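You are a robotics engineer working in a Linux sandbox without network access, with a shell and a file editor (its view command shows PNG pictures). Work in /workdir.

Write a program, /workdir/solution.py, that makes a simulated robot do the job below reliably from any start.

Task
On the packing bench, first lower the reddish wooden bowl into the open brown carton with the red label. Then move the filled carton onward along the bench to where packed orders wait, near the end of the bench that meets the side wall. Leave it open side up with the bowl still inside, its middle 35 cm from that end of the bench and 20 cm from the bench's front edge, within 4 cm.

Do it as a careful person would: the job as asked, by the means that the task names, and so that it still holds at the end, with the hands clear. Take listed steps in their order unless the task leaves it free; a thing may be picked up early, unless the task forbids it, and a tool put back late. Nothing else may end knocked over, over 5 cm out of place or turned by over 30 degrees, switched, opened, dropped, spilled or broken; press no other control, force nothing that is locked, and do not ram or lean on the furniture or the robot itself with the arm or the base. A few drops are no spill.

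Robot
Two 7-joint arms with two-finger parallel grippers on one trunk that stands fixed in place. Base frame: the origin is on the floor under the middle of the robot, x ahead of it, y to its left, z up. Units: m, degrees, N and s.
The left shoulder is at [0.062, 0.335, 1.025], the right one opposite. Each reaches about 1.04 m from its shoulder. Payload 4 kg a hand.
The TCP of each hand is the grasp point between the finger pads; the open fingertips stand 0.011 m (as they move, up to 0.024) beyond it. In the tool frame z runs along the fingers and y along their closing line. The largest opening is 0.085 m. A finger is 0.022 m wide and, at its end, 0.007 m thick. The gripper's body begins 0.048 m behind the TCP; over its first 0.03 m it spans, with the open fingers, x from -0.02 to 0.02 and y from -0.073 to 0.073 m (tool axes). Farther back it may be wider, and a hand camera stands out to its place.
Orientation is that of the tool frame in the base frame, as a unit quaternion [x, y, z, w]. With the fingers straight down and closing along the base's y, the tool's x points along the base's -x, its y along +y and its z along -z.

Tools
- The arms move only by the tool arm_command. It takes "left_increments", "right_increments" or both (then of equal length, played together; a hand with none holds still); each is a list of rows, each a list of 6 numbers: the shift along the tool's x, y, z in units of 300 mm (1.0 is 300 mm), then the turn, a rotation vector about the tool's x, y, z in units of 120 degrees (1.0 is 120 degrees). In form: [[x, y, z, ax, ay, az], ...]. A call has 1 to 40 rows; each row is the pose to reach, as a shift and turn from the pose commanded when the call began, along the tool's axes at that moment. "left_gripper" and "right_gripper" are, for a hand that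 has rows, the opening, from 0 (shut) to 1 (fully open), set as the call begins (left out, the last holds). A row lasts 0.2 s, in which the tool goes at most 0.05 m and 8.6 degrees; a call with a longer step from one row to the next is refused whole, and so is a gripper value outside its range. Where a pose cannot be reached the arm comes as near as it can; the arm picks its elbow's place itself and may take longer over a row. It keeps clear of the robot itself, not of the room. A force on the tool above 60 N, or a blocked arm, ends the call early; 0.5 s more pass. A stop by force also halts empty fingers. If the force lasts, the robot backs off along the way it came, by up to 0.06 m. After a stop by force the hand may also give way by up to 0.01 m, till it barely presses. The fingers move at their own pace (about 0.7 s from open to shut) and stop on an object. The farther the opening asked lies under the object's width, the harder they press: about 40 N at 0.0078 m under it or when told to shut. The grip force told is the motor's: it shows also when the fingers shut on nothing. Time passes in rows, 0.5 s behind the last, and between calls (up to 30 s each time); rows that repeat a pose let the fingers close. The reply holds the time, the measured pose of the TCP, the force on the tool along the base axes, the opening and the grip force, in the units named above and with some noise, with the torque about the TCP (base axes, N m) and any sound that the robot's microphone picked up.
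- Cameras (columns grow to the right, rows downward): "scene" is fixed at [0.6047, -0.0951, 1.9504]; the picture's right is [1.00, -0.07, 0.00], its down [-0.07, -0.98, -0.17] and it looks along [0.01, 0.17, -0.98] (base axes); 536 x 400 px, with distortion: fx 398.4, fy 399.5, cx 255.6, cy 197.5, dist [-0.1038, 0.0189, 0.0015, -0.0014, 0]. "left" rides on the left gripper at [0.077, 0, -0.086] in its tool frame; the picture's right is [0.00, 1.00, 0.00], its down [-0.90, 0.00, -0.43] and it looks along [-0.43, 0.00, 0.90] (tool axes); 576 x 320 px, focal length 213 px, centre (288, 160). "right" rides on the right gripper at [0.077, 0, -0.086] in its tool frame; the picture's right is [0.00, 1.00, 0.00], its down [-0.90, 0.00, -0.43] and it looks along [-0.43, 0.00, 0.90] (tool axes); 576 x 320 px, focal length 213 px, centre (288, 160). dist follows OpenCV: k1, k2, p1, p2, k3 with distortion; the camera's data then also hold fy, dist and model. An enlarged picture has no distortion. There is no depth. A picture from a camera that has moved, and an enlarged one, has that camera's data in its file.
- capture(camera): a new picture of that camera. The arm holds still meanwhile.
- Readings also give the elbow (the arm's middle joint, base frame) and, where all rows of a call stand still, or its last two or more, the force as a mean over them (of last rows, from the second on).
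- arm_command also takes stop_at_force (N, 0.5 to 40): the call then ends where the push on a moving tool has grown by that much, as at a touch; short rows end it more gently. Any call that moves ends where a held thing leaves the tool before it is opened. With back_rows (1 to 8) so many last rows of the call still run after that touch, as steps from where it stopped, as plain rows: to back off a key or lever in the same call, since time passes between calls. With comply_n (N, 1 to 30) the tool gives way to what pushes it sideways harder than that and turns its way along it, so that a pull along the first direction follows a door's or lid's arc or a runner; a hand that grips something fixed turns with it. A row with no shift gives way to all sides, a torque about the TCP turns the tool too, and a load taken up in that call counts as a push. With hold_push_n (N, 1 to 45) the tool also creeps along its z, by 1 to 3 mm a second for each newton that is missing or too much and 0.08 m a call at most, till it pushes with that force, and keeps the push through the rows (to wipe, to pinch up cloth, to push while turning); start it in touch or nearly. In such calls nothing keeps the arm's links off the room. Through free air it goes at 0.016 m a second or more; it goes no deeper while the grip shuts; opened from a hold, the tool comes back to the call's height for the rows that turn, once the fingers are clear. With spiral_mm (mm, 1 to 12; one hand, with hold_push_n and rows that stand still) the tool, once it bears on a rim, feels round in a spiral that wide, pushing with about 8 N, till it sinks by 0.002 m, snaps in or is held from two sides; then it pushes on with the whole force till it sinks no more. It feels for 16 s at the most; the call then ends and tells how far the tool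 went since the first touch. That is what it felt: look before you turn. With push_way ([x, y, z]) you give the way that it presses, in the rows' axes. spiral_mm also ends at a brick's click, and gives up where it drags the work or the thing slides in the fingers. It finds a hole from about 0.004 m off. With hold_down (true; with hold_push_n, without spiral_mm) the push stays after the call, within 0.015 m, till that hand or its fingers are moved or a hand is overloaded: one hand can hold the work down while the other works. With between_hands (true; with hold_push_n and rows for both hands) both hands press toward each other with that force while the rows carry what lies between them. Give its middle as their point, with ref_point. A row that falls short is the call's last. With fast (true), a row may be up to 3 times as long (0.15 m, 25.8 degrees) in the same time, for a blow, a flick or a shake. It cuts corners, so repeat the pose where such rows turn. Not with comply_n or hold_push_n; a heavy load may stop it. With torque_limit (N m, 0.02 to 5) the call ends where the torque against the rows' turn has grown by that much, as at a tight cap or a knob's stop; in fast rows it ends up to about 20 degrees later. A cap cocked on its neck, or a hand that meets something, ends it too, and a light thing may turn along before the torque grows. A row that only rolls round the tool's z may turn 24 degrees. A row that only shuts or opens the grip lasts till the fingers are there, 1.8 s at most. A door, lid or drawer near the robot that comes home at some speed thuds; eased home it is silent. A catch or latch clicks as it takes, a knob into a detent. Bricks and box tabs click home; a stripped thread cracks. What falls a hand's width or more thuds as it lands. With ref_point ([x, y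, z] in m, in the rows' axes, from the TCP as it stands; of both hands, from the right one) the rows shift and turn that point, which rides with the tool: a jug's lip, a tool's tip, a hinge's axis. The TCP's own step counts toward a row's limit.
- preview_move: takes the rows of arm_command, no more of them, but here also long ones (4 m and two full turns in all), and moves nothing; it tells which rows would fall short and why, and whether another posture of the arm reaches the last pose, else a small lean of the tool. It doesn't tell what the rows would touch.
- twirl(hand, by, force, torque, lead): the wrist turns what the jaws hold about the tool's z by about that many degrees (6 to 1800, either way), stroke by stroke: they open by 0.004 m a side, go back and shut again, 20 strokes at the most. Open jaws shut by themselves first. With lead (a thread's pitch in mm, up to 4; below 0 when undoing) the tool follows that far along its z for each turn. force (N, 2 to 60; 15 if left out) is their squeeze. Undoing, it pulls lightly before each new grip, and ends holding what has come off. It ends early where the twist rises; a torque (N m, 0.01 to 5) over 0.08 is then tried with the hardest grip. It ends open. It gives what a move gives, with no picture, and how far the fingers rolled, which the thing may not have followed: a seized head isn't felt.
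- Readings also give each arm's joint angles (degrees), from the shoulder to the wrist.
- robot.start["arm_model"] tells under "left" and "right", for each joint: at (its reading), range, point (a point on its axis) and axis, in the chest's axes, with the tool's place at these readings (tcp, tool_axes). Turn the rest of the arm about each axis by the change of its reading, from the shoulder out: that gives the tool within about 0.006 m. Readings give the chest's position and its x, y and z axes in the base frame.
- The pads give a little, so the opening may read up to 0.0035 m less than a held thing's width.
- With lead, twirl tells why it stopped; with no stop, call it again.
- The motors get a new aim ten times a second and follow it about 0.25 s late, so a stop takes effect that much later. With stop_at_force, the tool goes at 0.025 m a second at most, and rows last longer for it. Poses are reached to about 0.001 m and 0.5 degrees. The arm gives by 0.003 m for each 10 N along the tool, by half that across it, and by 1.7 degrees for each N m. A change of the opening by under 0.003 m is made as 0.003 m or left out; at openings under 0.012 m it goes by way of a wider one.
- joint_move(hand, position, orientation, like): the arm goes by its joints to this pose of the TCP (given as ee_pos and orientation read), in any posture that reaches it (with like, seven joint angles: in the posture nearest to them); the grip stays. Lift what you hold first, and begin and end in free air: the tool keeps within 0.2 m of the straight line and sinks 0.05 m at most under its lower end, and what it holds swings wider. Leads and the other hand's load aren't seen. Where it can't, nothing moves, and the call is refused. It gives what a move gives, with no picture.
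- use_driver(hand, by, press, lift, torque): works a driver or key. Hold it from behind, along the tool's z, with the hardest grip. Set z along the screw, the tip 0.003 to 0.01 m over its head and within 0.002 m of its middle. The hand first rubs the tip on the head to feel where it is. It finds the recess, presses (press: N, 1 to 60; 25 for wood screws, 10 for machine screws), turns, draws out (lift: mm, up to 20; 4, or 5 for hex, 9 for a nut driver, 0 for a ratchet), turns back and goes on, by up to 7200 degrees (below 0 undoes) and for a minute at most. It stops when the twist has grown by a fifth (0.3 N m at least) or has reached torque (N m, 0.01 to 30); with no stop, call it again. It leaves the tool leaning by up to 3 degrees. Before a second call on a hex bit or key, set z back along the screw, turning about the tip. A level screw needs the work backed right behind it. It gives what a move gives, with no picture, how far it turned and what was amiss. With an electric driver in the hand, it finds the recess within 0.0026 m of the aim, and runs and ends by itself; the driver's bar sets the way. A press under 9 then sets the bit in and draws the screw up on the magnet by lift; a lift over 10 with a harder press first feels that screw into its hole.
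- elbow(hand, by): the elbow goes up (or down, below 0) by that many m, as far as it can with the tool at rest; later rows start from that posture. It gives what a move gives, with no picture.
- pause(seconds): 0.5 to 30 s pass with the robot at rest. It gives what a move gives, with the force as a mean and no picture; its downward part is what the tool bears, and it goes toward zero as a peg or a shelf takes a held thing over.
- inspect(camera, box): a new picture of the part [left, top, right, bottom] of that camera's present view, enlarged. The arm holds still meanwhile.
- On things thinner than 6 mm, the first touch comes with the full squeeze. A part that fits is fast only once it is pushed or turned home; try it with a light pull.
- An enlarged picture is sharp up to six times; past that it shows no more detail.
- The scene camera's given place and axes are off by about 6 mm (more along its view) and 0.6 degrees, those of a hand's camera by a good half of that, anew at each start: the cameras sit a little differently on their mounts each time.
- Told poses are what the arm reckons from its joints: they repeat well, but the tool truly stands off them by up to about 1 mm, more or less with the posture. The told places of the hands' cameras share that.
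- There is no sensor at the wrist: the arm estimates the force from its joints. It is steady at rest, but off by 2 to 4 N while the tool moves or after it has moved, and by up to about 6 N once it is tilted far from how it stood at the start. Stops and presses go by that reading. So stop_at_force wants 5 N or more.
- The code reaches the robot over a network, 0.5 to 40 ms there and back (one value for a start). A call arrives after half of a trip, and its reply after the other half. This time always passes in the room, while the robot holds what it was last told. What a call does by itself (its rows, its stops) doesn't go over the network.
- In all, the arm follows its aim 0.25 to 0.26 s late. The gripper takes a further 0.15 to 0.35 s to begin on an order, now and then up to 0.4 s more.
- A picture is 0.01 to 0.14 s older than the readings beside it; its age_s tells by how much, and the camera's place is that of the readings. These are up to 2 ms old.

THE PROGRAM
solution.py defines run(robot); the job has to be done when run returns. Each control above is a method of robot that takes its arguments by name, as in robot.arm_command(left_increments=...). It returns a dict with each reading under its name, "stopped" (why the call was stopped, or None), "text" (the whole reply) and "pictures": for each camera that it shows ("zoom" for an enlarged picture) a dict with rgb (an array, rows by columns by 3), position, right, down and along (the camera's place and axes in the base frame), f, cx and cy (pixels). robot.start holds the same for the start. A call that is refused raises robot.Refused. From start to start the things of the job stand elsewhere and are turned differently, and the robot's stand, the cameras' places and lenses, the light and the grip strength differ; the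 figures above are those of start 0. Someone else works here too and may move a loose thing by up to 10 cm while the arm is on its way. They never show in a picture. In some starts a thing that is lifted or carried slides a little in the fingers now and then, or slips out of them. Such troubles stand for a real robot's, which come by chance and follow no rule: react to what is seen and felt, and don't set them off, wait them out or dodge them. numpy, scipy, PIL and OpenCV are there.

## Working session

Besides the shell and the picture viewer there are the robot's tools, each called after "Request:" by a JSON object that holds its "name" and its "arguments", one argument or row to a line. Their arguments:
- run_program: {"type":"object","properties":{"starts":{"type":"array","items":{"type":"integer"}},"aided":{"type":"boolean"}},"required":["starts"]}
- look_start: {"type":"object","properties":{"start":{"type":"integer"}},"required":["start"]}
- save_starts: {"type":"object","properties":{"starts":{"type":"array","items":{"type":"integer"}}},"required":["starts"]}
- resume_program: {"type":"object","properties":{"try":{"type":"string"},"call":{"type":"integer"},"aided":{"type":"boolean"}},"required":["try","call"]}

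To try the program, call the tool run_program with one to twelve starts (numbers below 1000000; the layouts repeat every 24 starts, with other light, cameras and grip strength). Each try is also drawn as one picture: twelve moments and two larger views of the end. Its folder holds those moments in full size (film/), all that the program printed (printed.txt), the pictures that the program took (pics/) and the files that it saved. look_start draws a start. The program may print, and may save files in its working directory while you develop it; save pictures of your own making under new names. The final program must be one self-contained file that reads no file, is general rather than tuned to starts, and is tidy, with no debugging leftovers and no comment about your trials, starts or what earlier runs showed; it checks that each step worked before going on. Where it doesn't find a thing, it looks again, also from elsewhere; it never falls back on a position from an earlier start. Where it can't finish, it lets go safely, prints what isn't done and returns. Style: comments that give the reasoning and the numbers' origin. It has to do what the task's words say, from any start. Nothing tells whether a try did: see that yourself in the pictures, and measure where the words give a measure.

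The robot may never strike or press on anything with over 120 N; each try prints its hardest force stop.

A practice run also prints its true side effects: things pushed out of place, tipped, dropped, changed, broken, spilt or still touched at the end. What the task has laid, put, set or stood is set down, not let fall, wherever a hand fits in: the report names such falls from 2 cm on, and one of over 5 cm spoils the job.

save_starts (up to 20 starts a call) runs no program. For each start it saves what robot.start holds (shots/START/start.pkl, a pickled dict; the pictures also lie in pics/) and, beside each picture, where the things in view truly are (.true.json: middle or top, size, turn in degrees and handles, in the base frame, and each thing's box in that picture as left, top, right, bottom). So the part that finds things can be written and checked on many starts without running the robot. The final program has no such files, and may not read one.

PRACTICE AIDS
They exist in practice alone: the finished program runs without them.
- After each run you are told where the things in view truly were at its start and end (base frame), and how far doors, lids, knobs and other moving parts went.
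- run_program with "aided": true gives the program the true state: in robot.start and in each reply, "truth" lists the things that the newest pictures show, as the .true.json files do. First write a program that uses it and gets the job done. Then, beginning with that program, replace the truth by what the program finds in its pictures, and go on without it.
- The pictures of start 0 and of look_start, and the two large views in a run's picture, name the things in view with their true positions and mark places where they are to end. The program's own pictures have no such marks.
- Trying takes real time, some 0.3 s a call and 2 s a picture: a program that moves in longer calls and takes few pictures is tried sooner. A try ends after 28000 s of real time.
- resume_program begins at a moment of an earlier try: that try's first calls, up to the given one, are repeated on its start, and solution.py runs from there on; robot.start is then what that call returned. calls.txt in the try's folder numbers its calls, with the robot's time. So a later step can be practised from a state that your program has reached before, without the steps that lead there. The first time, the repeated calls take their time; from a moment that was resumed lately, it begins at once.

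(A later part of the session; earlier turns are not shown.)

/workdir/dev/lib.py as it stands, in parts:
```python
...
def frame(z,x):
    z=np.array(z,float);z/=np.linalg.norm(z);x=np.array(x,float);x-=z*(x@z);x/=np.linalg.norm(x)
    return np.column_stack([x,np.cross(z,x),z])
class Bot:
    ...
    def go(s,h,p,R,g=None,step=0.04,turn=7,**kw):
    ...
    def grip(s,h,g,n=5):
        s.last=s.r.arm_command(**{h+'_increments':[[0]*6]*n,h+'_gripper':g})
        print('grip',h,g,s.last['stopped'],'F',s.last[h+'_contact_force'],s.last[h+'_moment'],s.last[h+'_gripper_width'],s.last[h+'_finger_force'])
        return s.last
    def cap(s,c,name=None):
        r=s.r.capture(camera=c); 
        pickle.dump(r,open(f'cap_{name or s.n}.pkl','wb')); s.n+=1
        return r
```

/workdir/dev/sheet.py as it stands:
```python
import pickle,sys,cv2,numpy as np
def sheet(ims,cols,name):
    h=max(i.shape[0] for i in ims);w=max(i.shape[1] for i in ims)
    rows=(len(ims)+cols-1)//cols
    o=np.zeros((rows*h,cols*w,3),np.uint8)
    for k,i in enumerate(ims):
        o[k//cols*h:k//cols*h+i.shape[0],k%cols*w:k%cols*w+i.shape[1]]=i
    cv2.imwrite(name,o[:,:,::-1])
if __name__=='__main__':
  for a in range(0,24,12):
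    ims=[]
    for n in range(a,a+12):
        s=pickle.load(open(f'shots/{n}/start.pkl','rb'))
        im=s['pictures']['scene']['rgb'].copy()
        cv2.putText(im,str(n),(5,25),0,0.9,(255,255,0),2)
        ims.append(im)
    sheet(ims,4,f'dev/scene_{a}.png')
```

Request:
{"name": "run_program", "arguments": {
  "starts": [0],
  "aided": true
}}

```text
start 0: the program ran to its end; ended at 26 s after 19 calls; force stops 0; side effects: none; picture: runs/003_start0/film.png
truly, at the start (base frame, m): finished cherry bowl middle [0.879, -0.013, 0.904], turned 164.0 degrees; shipping carton middle [0.708, 0.275, 0.935], turned -95.0 degrees; packing bench top [0.88, 0.13, 0.88], turned -90.0 degrees
truly, at the end (base frame, m): finished cherry bowl middle [0.879, -0.013, 0.904], turned 164.0 degrees; shipping carton middle [0.708, 0.275, 0.935], turned -95.0 degrees; packing bench top [0.88, 0.13, 0.88], turned -90.0 degrees
['Refused', 'start']
go right [ 0.62 -0.16  1.1 ] err [-0.0002 -0.0003  0.0003] 0.3 None [20.7, 10.0, 4.0, 103.1, 1.1, 21.0, 155.6] F [-2.0, 0.4, -1.3] [0.15, -0.53, -0.03] 0.0853 0.1
time_s: 2.0
left_ee_pos: [0.3337, 0.1754, 1.1815]
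left_orientation: [-0.001, 1.0, 0.0, 0.001]
left_contact_force: [0.1, 0.0, 0.0]
left_moment: [0.03, 0.06, -0.01]
left_gripper_width: 0.0853
left_finger_force: 0.1
left_joint angles: [19.1, 0.7, -10.4, 81.0, 0.2, 98.2, 150.5]
left_elbow: [0.0658, 0.3338, 1.4459]
right_ee_pos: [0.6198, -0.1603, 1.1003]
right_orientation: [0.053, 0.919, 0.126, 0.369]
right_contact_force: [-2.0, 0.4, -1.3]
right_moment: [0.15, -0.53, -0.03]
right_gripper_width: 0.0853
right_finger_force: 0.1
right_joint angles: [20.7, 10.0, 4.0, 103.1, 1.1, 21.0, 155.6]
right_elbow: [0.1308, -0.309, 1.439]
right joints allow a turn about the tool's z of: [360.0, -80.0]
chest position: [-0.0001, 0.0, 1.0247]
chest axes: [[1.0, 0.0, 0.0], [0.0, 1.0, 0.0], [0.0, 0.0, 1.0]]
[]
taken
go right [ 0.72 -0.1   1.  ] err [-0.0005  0.001  -0.0003] 0.3 None [23.6, 32.6, 11.3, 109.3, 25.5, -28.9, 156.3] F [-1.5, 0.6, 0.5] [0.06, -0.1, -0.11] 0.0853 0.0
1.60 times; it has an f, cx and cy of its own
go right [ 0.55 -0.15  1.18] err [ 0.0019  0.0001 -0.0006] 0.2 None [10.8, 35.5, -28.3, 34.8, 17.3, 112.3, 152.1] F [-0.7, -0.4, -1.0] [-0.19, -0.11, 0.0] 0.0853 0.0
go left [0.55 0.15 1.15] err [-0.076   0.0081  0.0092] 31.7 None [-12.4, 46.8, -102.5, 61.3, 53.5, 117.5, 175.1] F [-0.9, 0.1, 1.7] [0.04, -0.09, -0.07] 0.0853 0.1
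go right [ 0.55 -0.02  1.24] err [-0.0008 -0.0234 -0.0097] 18.8 None [-3.1, 79.3, -163.8, 73.7, 94.6, 108.7, 175.1] F [-1.5, -0.8, -3.5] [0.5, -0.11, -0.23] 0.0853 0.0
grip left 1 None F [-1.4, -0.2, 1.5] [0.07, -0.1, -0.1] 0.0853 0.0
grip left 0.5 None F [-1.5, -0.6, 1.2] [0.12, -0.06, -0.14] 0.0432 0.1
grip left 0.3 None F [-1.5, -0.5, 1.2] [0.11, -0.06, -0.14] 0.0252 0.2
grip left 0.1 None F [-1.6, -0.6, 1.2] [0.12, -0.06, -0.14] 0.0085 0.1
go left [0.55 0.15 1.15] err [ 0.      0.0005 -0.0007] 0.3 None [-2.3, 43.1, -72.0, 44.2, 44.8, 112.3, 136.6] F [-1.6, -0.2, -0.8] [0.03, -0.28, 0.05] 0.0085 0.1
```

```bash
cd /workdir; ls -R runs/003_start0; cat runs/003_start0/calls.txt | cut -c1-200
```

```text
runs/003_start0:
calls.txt
cap_0.pkl
cap_1.pkl
cap_2.pkl
cap_3.pkl
cap_4.pkl
cap_5.pkl
cap_6.pkl
cap_7.pkl
film
film.png
pics
printed.txt
solution.py

runs/003_start0/film:
00_0s.png
01_0s.png
02_8s.png
03_8s.png
04_15s.png
05_15s.png
06_21s.png
07_21s.png
08_26s.png
09_26s.png
10_26s.png
11_26s.png

runs/003_start0/pics:
000_left.json
000_left.png
000_right.json
000_right.png
000_scene.json
000_scene.png
002_right.json
002_right.png
004_right.json
004_right.png
005_zoom.json
005_zoom.png
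012_right.json
012_right.png
014_right.json
014_right.png
017_right.json
017_right.png
019_right.json
019_right.png
021_right.json
021_right.png
022_scene.json
022_scene.png
1 2.0 s arm_command
2 2.0 s capture
3 3.7 s arm_command
4 3.7 s capture
5 3.8 s inspect
6 7.7 s arm_command
7 10.8 s arm_command
8 15.4 s arm_command
9 16.9 s arm_command
10 16.9 s capture
11 19.3 s arm_command
12 19.3 s capture
13 21.2 s arm_command
14 21.2 s capture
15 23.3 s arm_command
16 23.4 s capture
17 25.7 s arm_command
18 25.7 s capture
19 25.7 s capture
```

View /workdir/runs/003_start0/film.png

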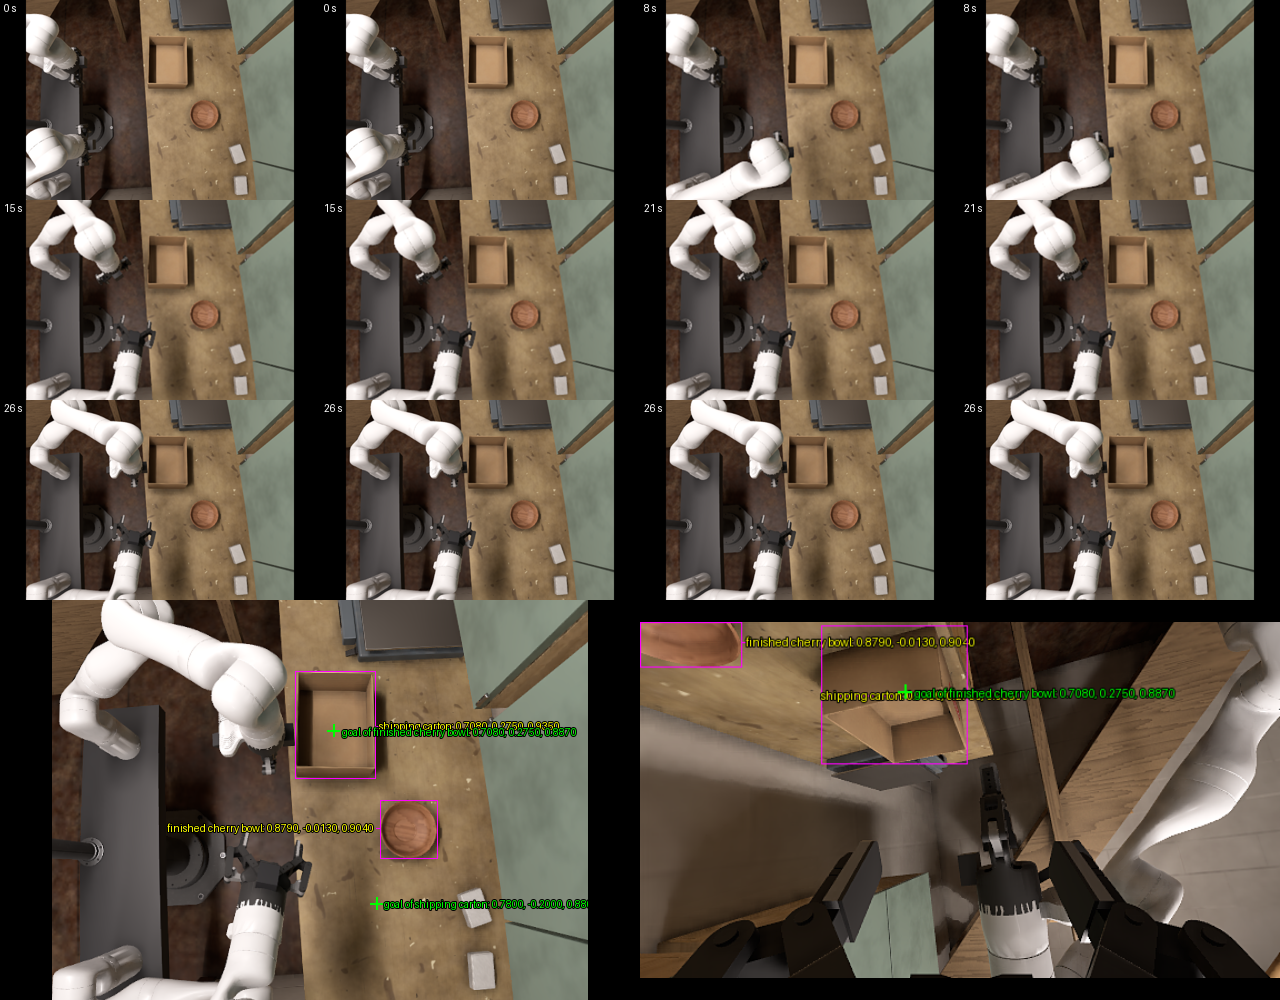

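```bash
cd /workdir; cat > dev/mont.py <<'E'
import sys,cv2,numpy as np
sys.path.insert(0,'dev')
from sheet import sheet
out,cols,sc=sys.argv[1],int(sys.argv[2]),float(sys.argv[3])
sheet([cv2.resize(cv2.imread(f)[:,:,::-1],None,fx=sc,fy=sc,interpolation=cv2.INTER_CUBIC) for f in sys.argv[4:]],cols,out)
E
P=runs/003_start0/pics; python3 dev/mont.py dev/a.png 2 1.5 $P/002_right.png $P/004_right.png $P/005_zoom.png $P/012_right.png $P/017_right.png $P/021_right.png; cat $P/005_zoom.json
```

```text
{"position": [0.6178, -0.1455, 0.9681], "right": [-0.4154, 0.9097, 0.0008], "down": [0.0023, 0.0001, 1.0], "along": [0.9097, 0.4154, -0.0021], "f": 340.1, "cx": 288.0, "cy": 160.0, "age_s": 0.032}
```

View /workdir/dev/a.png

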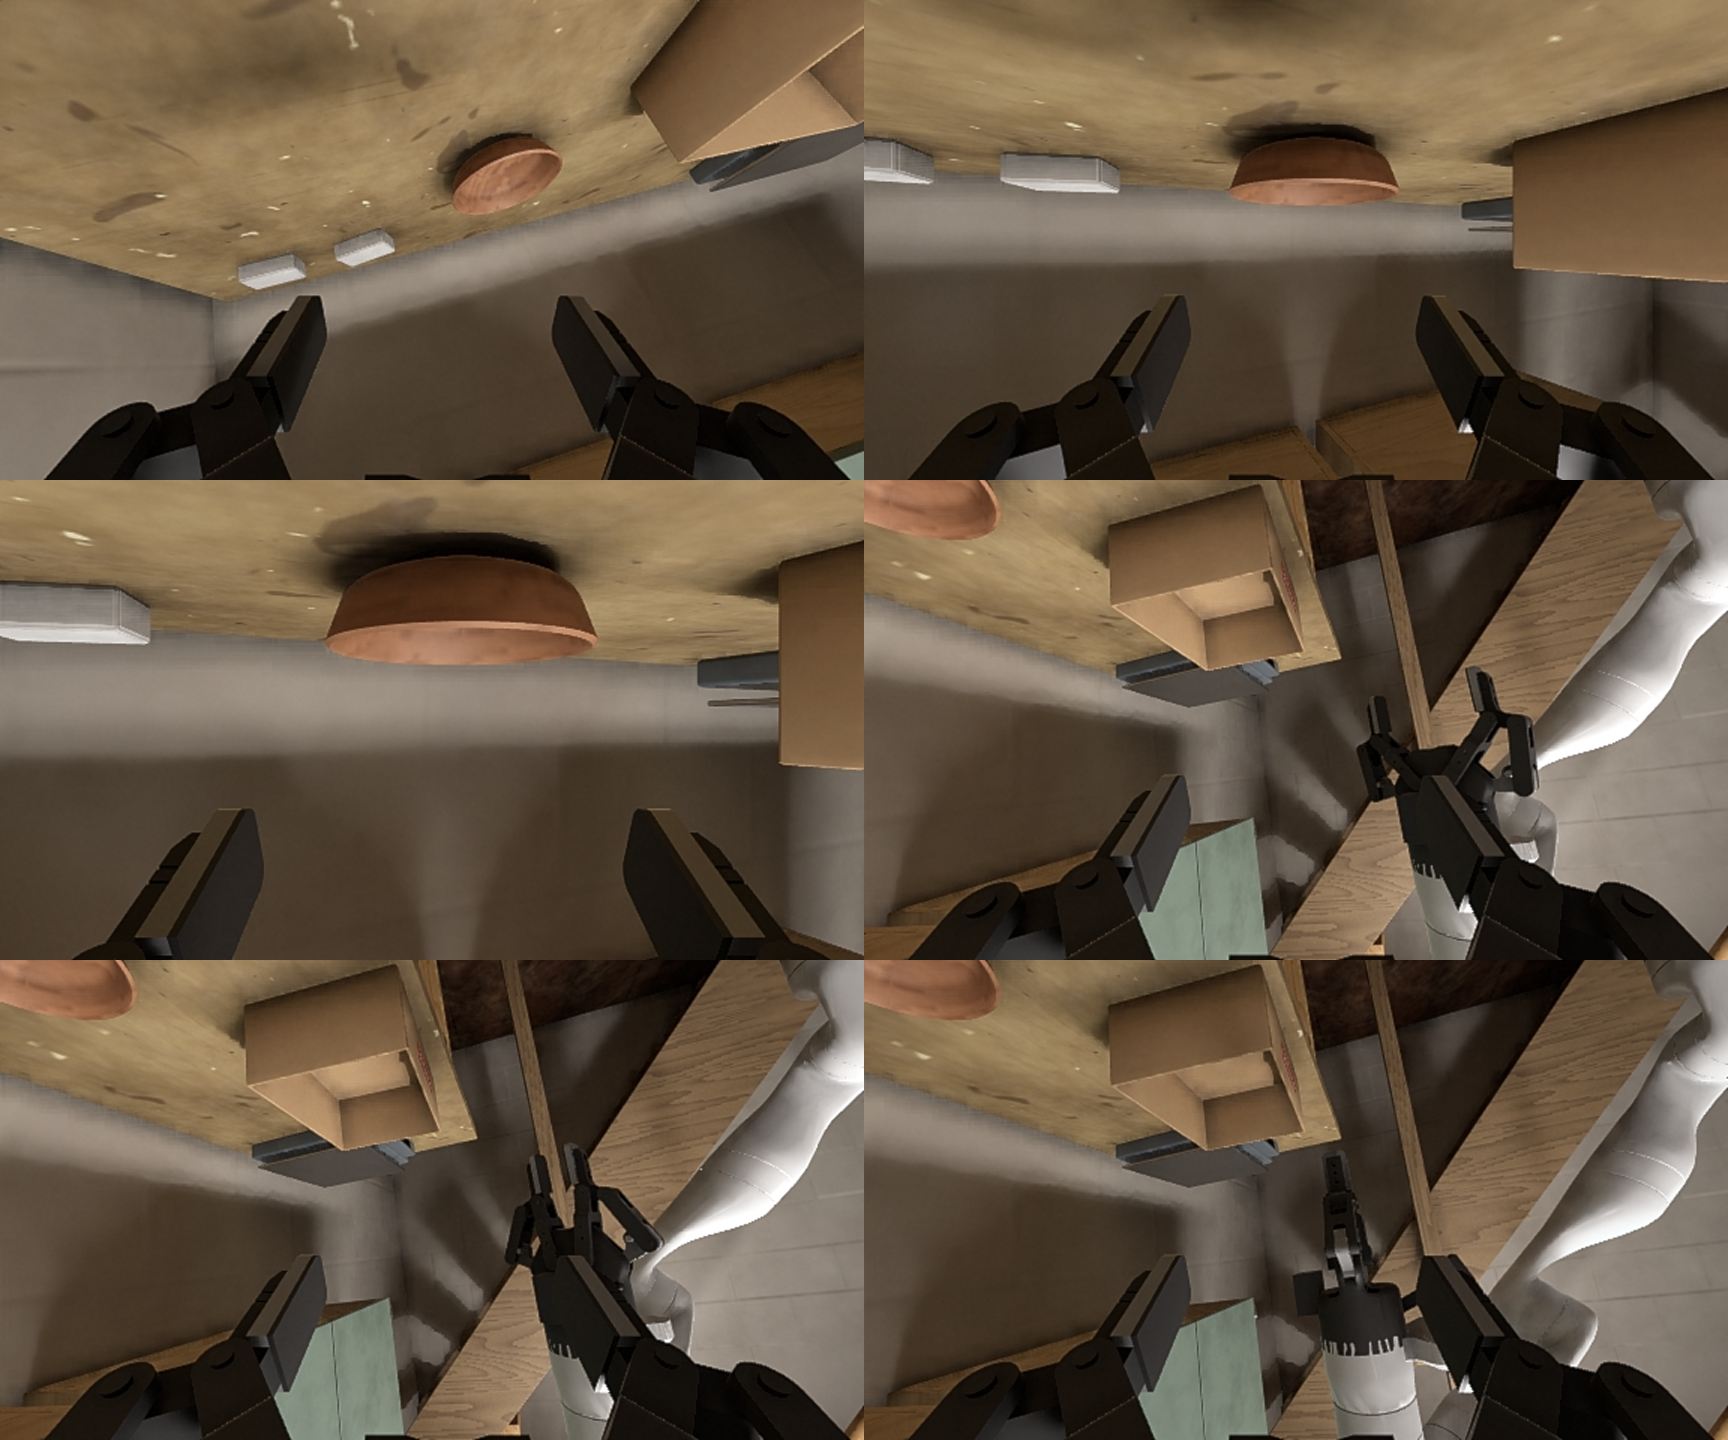

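```bash
cd /workdir; cat dev/lib.py > solution.py; cat >> solution.py <<'E'
def look(b,h,cam,target,up):
    # put the camera at cam, looking at target; picture's down = -up
    a=np.array(target,float)-cam; a/=np.linalg.norm(a)
    d=-np.array(up,float); d-=a*(a@d); d/=np.linalg.norm(d)
    C=np.column_stack([np.cross(d,a),d,a])
    T=np.column_stack([[0,1,0],[-0.9022,0,-0.4313],[-0.4313,0,0.9022]])
    R=C@T.T
    return b.go(h,np.array(cam)-R@[0.077,0,-0.086],R)
def run(robot):
    b=Bot(robot)
    # bowl from the side with right
    t=np.radians(45)
    b.go('right',[0.62,-0.16,1.10],frame([np.sin(t),0.2,-np.cos(t)],[-1,0,0]))
    look(b,'right',np.array([0.60,-0.12,0.927]),[0.879,-0.013,0.927],[0,0,-1])
    b.cap('right')
    robot.inspect(camera='right',box=[216,110,360,190])
    b.go('right',[0.62,-0.16,1.10],frame([np.sin(t),0.2,-np.cos(t)],[-1,0,0]))
    b.go('right',[0.45,-0.2,1.18],frame([0,0,-1],[-1,0,0]))
    # left hand seen by the right camera
    b.go('left',[0.50,0.20,1.10],frame([0,0,-1],[-1,0,0]))
    b.grip('left',0.1)
    t=np.radians(30)
    b.go('right',[0.50,-0.05,1.20],frame([0,np.sin(t),-np.cos(t)],[0,-1,0]))
    b.cap('right')
    t=np.radians(50)
    b.go('right',[0.50,-0.03,1.20],frame([0,np.sin(t),-np.cos(t)],[0,-1,0]))
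    b.cap('right')
    robot.inspect(camera='right',box=[188,90,388,230])
    b.go('left',[0.50,0.20,1.10],frame([0,0,-1],[0,-1,0]))
    b.cap('right')
    robot.inspect(camera='right',box=[188,90,388,230])
    r=robot.preview_move(left_increments=[[0,0,0,0,0,0.5],[0,1.5,0,0,0,0.5],[0,0.3,0,0,0,0.5]])
    print(r)
    r=robot.preview_move(left_increments=[[0,0,0,0,0,0.5],[0,-1.5,0,0,0,0.5],[0,0.3,0,0,0,0.5]])
    print(r)
    r=robot.preview_move(left_increments=[[0,0,0,0,0,0.3]])
    print(r)
E
```

```text
(no output)
```

Request:
{"name": "run_program", "arguments": {
  "starts": [0],
  "aided": true
}}

```text
start 0: the program ran to its end; ended at 21 s after 19 calls; force stops 0; side effects: none; picture: runs/004_start0/film.png
truly, at the start (base frame, m): finished cherry bowl middle [0.879, -0.013, 0.904], turned 164.0 degrees; shipping carton middle [0.708, 0.275, 0.935], turned -95.0 degrees; packing bench top [0.88, 0.13, 0.88], turned -90.0 degrees
truly, at the end (base frame, m): finished cherry bowl middle [0.879, -0.013, 0.904], turned 164.0 degrees; shipping carton middle [0.708, 0.275, 0.935], turned -95.0 degrees; packing bench top [0.88, 0.13, 0.88], turned -90.0 degrees
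 0.0853 0.1
go left [0.5 0.2 1.1] err [ 0.      0.0003 -0.0001] 0.2 None [12.1, 20.5, -6.4, 71.5, 2.2, 88.3, 161.7] F [-1.3, -0.2, 2.1] [0.08, -0.08, -0.07] 0.0853 0.0
grip left 0.1 None F [-1.4, 0.2, 1.3] [0.05, -0.03, -0.02] 0.0082 0.0
go right [ 0.5  -0.05  1.2 ] err [-0.0094 -0.0265 -0.0042] 17.0 None [-6.5, 62.8, -138.3, 64.3, 75.5, 117.4, 175.3] F [-0.8, -1.0, -2.0] [0.26, -0.14, 0.01] 0.0853 0.1
go right [ 0.5  -0.03  1.2 ] err [-0.0096 -0.0367 -0.004 ] 23.5 None [-5.1, 66.9, -145.1, 67.7, 79.6, 117.5, 175.2] F [-1.7, -1.0, -1.5] [0.25, -0.22, -0.1] 0.0853 0.0
go left [0.5 0.2 1.1] err [ 0.0002 -0.0002  0.    ] 0.1 None [23.4, 20.0, 10.9, 72.1, -3.8, 88.1, 76.9] F [-0.9, 0.6, 2.1] [-0.12, -0.06, 0.01] 0.0082 0.1
{'stopped': None, 'text': 'every row is in reach', 'every row is in reach': '', 'truth': [{'name': 'finished cherry bowl', 'centre': [0.879, -0.013, 0.904], 'size': [0.15, 0.146, 0.047], 'yaw': 164.0, 'tilt': 0, 'foot_top_z': [0.88, 0.927]}, {'name': 'shipping carton', 'centre': [0.708, 0.275, 0.935], 'size': [0.26, 0.2, 0.11], 'yaw': -95.0, 'tilt': 0, 'foot_top_z': [0.88, 0.99]}, {'name': 'packing bench', 'top': [0.88, 0.13, 0.88], 'size': [1.32, 0.56], 'yaw': -90.0}], 'pictures': {}}
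{'stopped': None, 'text': 'left hand would fall short: row 2, 3 (row 2: joint 6 at its end (1 is at the shoulder); short by 0.278 m and 0.0 degrees; another posture of the arm reaches the last pose)', 'left hand would fall short': 'row 2, 3 (row 2: joint 6 at its end (1 is at the shoulder); short by 0.278 m and 0.0 degrees; another posture of the arm reaches the last pose)', 'truth': [{'name': 'finished cherry bowl', 'centre': [0.879, -0.013, 0.904], 'size': [0.15, 0.146, 0.047], 'yaw': 164.0, 'tilt': 0, 'foot_top_z': [0.88, 0.927]}, {'name': 'shipping carton', 'centre': [0.708, 0.275, 0.935], 'size': [0.26, 0.2, 0.11], 'yaw': -95.0, 'tilt': 0, 'foot_top_z': [0.88, 0.99]}, {'name': 'packing bench', 'top': [0.88, 0.13, 0.88], 'size': [1.32, 0.56], 'yaw': -90.0}], 'pictures': {}}
{'stopped': None, 'text': 'every row is in reach', 'every row is in reach': '', 'truth': [{'name': 'finished cherry bowl', 'centre': [0.879, -0.013, 0.904], 'size': [0.15, 0.146, 0.047], 'yaw': 164.0, 'tilt': 0, 'foot_top_z': [0.88, 0.927]}, {'name': 'shipping carton', 'centre': [0.708, 0.275, 0.935], 'size': [0.26, 0.2, 0.11], 'yaw': -95.0, 'tilt': 0, 'foot_top_z': [0.88, 0.99]}, {'name': 'packing bench', 'top': [0.88, 0.13, 0.88], 'size': [1.32, 0.56], 'yaw': -90.0}], 'pictures': {}}
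```

```bash
cd /workdir; P=runs/004_start0/pics; ls $P; head -8 runs/004_start0/printed.txt; python3 dev/mont.py dev/a.png 2 1.6 $(ls $P/*zoom.png) $(ls $P/*right.png | tail -3)
```

```text
000_left.json
000_left.png
000_right.json
000_right.png
000_scene.json
000_scene.png
003_right.json
003_right.png
004_zoom.json
004_zoom.png
012_right.json
012_right.png
014_right.json
014_right.png
015_zoom.json
015_zoom.png
018_right.json
018_right.png
019_zoom.json
019_zoom.png
go right [ 0.62 -0.16  1.1 ] err [-0.0004 -0.0009 -0.0007] 0.2 None [20.9, 9.9, 4.1, 103.6, 1.2, 20.4, 155.5] F [-1.1, 0.2, -0.6] [0.18, -0.36, 0.03] 0.0853 0.1
go right [ 0.703 -0.08   0.959] err [ 0.0001 -0.0001  0.0004] 0.3 None [37.6, 37.7, 23.6, 113.2, 14.8, -34.8, 155.9] F [-1.6, -1.2, 0.1] [0.15, -0.13, 0.21] 0.0853 0.0
go right [ 0.62 -0.16  1.1 ] err [-0.0005  0.0001  0.0001] 0.3 None [7.5, 10.5, -11.6, 103.2, 10.3, 20.5, 147.3] F [0.6, 0.4, 0.1] [-0.01, -0.02, -0.15] 0.0853 0.1
go right [ 0.45 -0.2   1.18] err [-0.0002  0.0017 -0.0014] 0.2 None [7.2, 14.9, -16.7, 65.4, 4.4, 100.2, 157.6] F [0.2, -0.2, -1.5] [0.04, -0.1, 0.03] 0.0853 0.1
go left [0.5 0.2 1.1] err [ 0.      0.0003 -0.0001] 0.2 None [12.1, 20.5, -6.4, 71.5, 2.2, 88.3, 161.7] F [-1.3, -0.2, 2.1] [0.08, -0.08, -0.07] 0.0853 0.0
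grip left 0.1 None F [-1.4, 0.2, 1.3] [0.05, -0.03, -0.02] 0.0082 0.0
go right [ 0.5  -0.05  1.2 ] err [-0.0094 -0.0265 -0.0042] 17.0 None [-6.5, 62.8, -138.3, 64.3, 75.5, 117.4, 175.3] F [-0.8, -1.0, -2.0] [0.26, -0.14, 0.01] 0.0853 0.1
go right [ 0.5  -0.03  1.2 ] err [-0.0096 -0.0367 -0.004 ] 23.5 None [-5.1, 66.9, -145.1, 67.7, 79.6, 117.5, 175.2] F [-1.7, -1.0, -1.5] [0.25, -0.22, -0.1] 0.0853 0.0
```

View /workdir/dev/a.png

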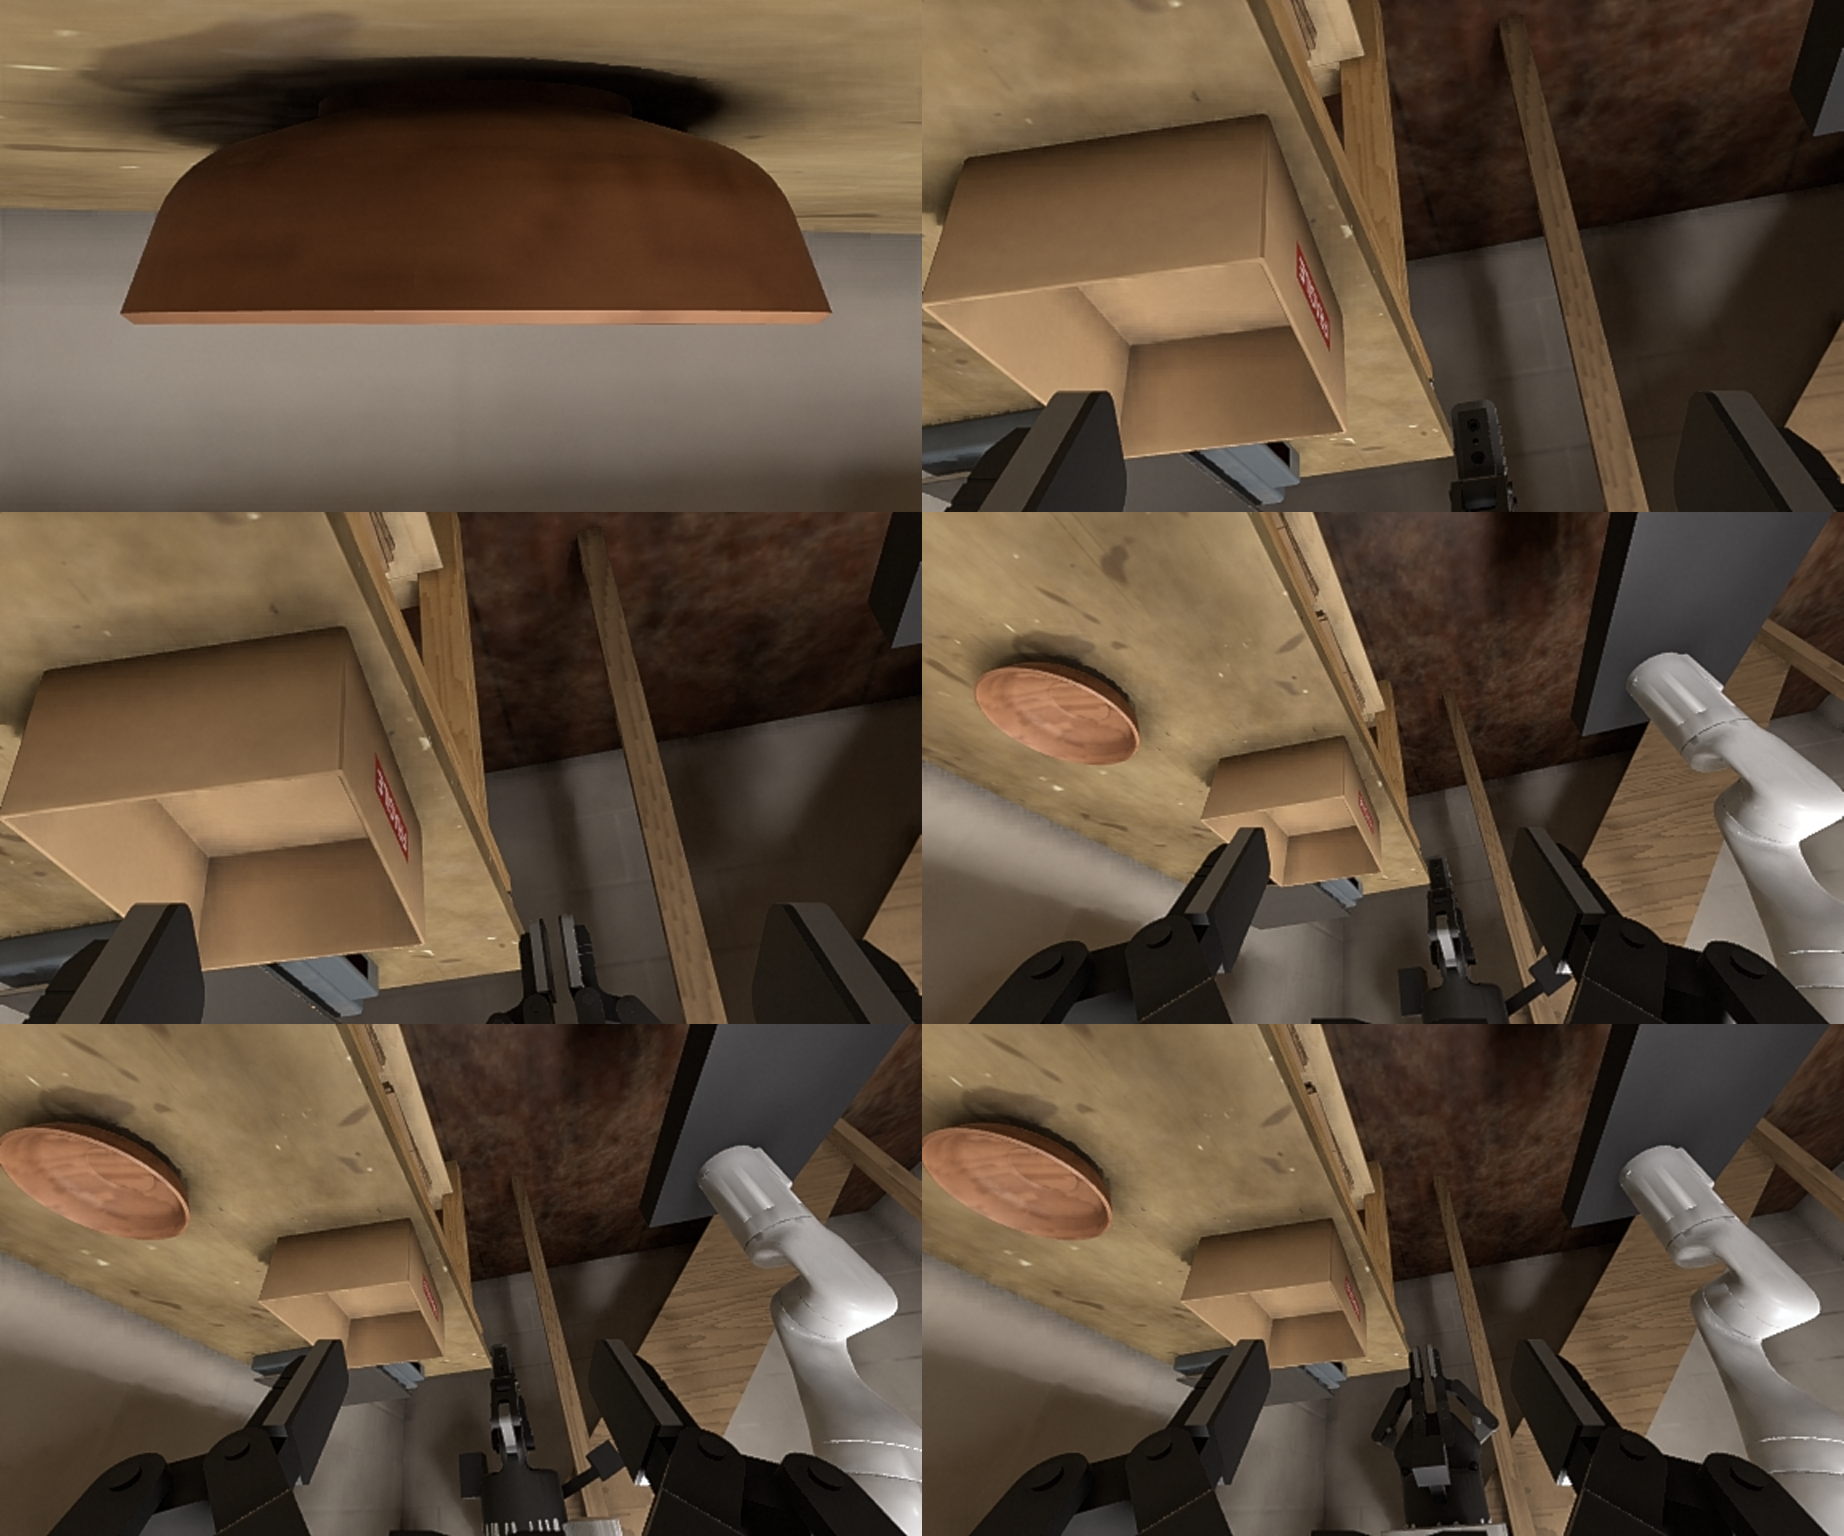

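```bash
cd /workdir; cat > dev/ov.py <<'E'
import sys,json,cv2,numpy as np
sys.path.insert(0,'dev')
from lib import *
def proj(c,P):
    d=P-np.array(c['position']); z=d@np.array(c['along'])
    return np.stack([d@np.array(c['right'])/z*c['f']+c['cx'],d@np.array(c['down'])/z*c['f']+c['cy']],-1)
out=[]
for f,x in [('012_right',[-1,0,0]),('014_right',[-1,0,0]),('018_right',[0,-1,0])]:
    c=json.load(open(f'runs/004_start0/pics/{f}.json')); im=cv2.imread(f'runs/004_start0/pics/{f}.png')
    im=(255*(im/255.)**0.5).astype(np.uint8)
    S=6; im=cv2.resize(im,None,fx=S,fy=S,interpolation=cv2.INTER_CUBIC)
    R=frame([0,0,-1],x); p=np.array([0.5,0.2,1.1])
    for a in np.arange(-0.1,0.121,0.02):
        for z in np.arange(-0.14,0.03,0.02):
            q=[a,0,z] if x[0] else [0,a,z]
            u=(proj(c,p+R@q)+0.0)*S
            cv2.circle(im,tuple(int(v) for v in u),3,(0,0,255) if abs(a)<1e-6 or abs(z)<1e-6 else (0,255,0),-1)
    u=proj(c,p)*S
    out.append(im[int(u[1])-150:,int(u[0])-350:int(u[0])+500][:800])
from sheet import sheet
sheet([o[:,:,::-1] for o in out],2,'dev/a.png')
E
python3 dev/ov.py
```

```text
(no output)
```

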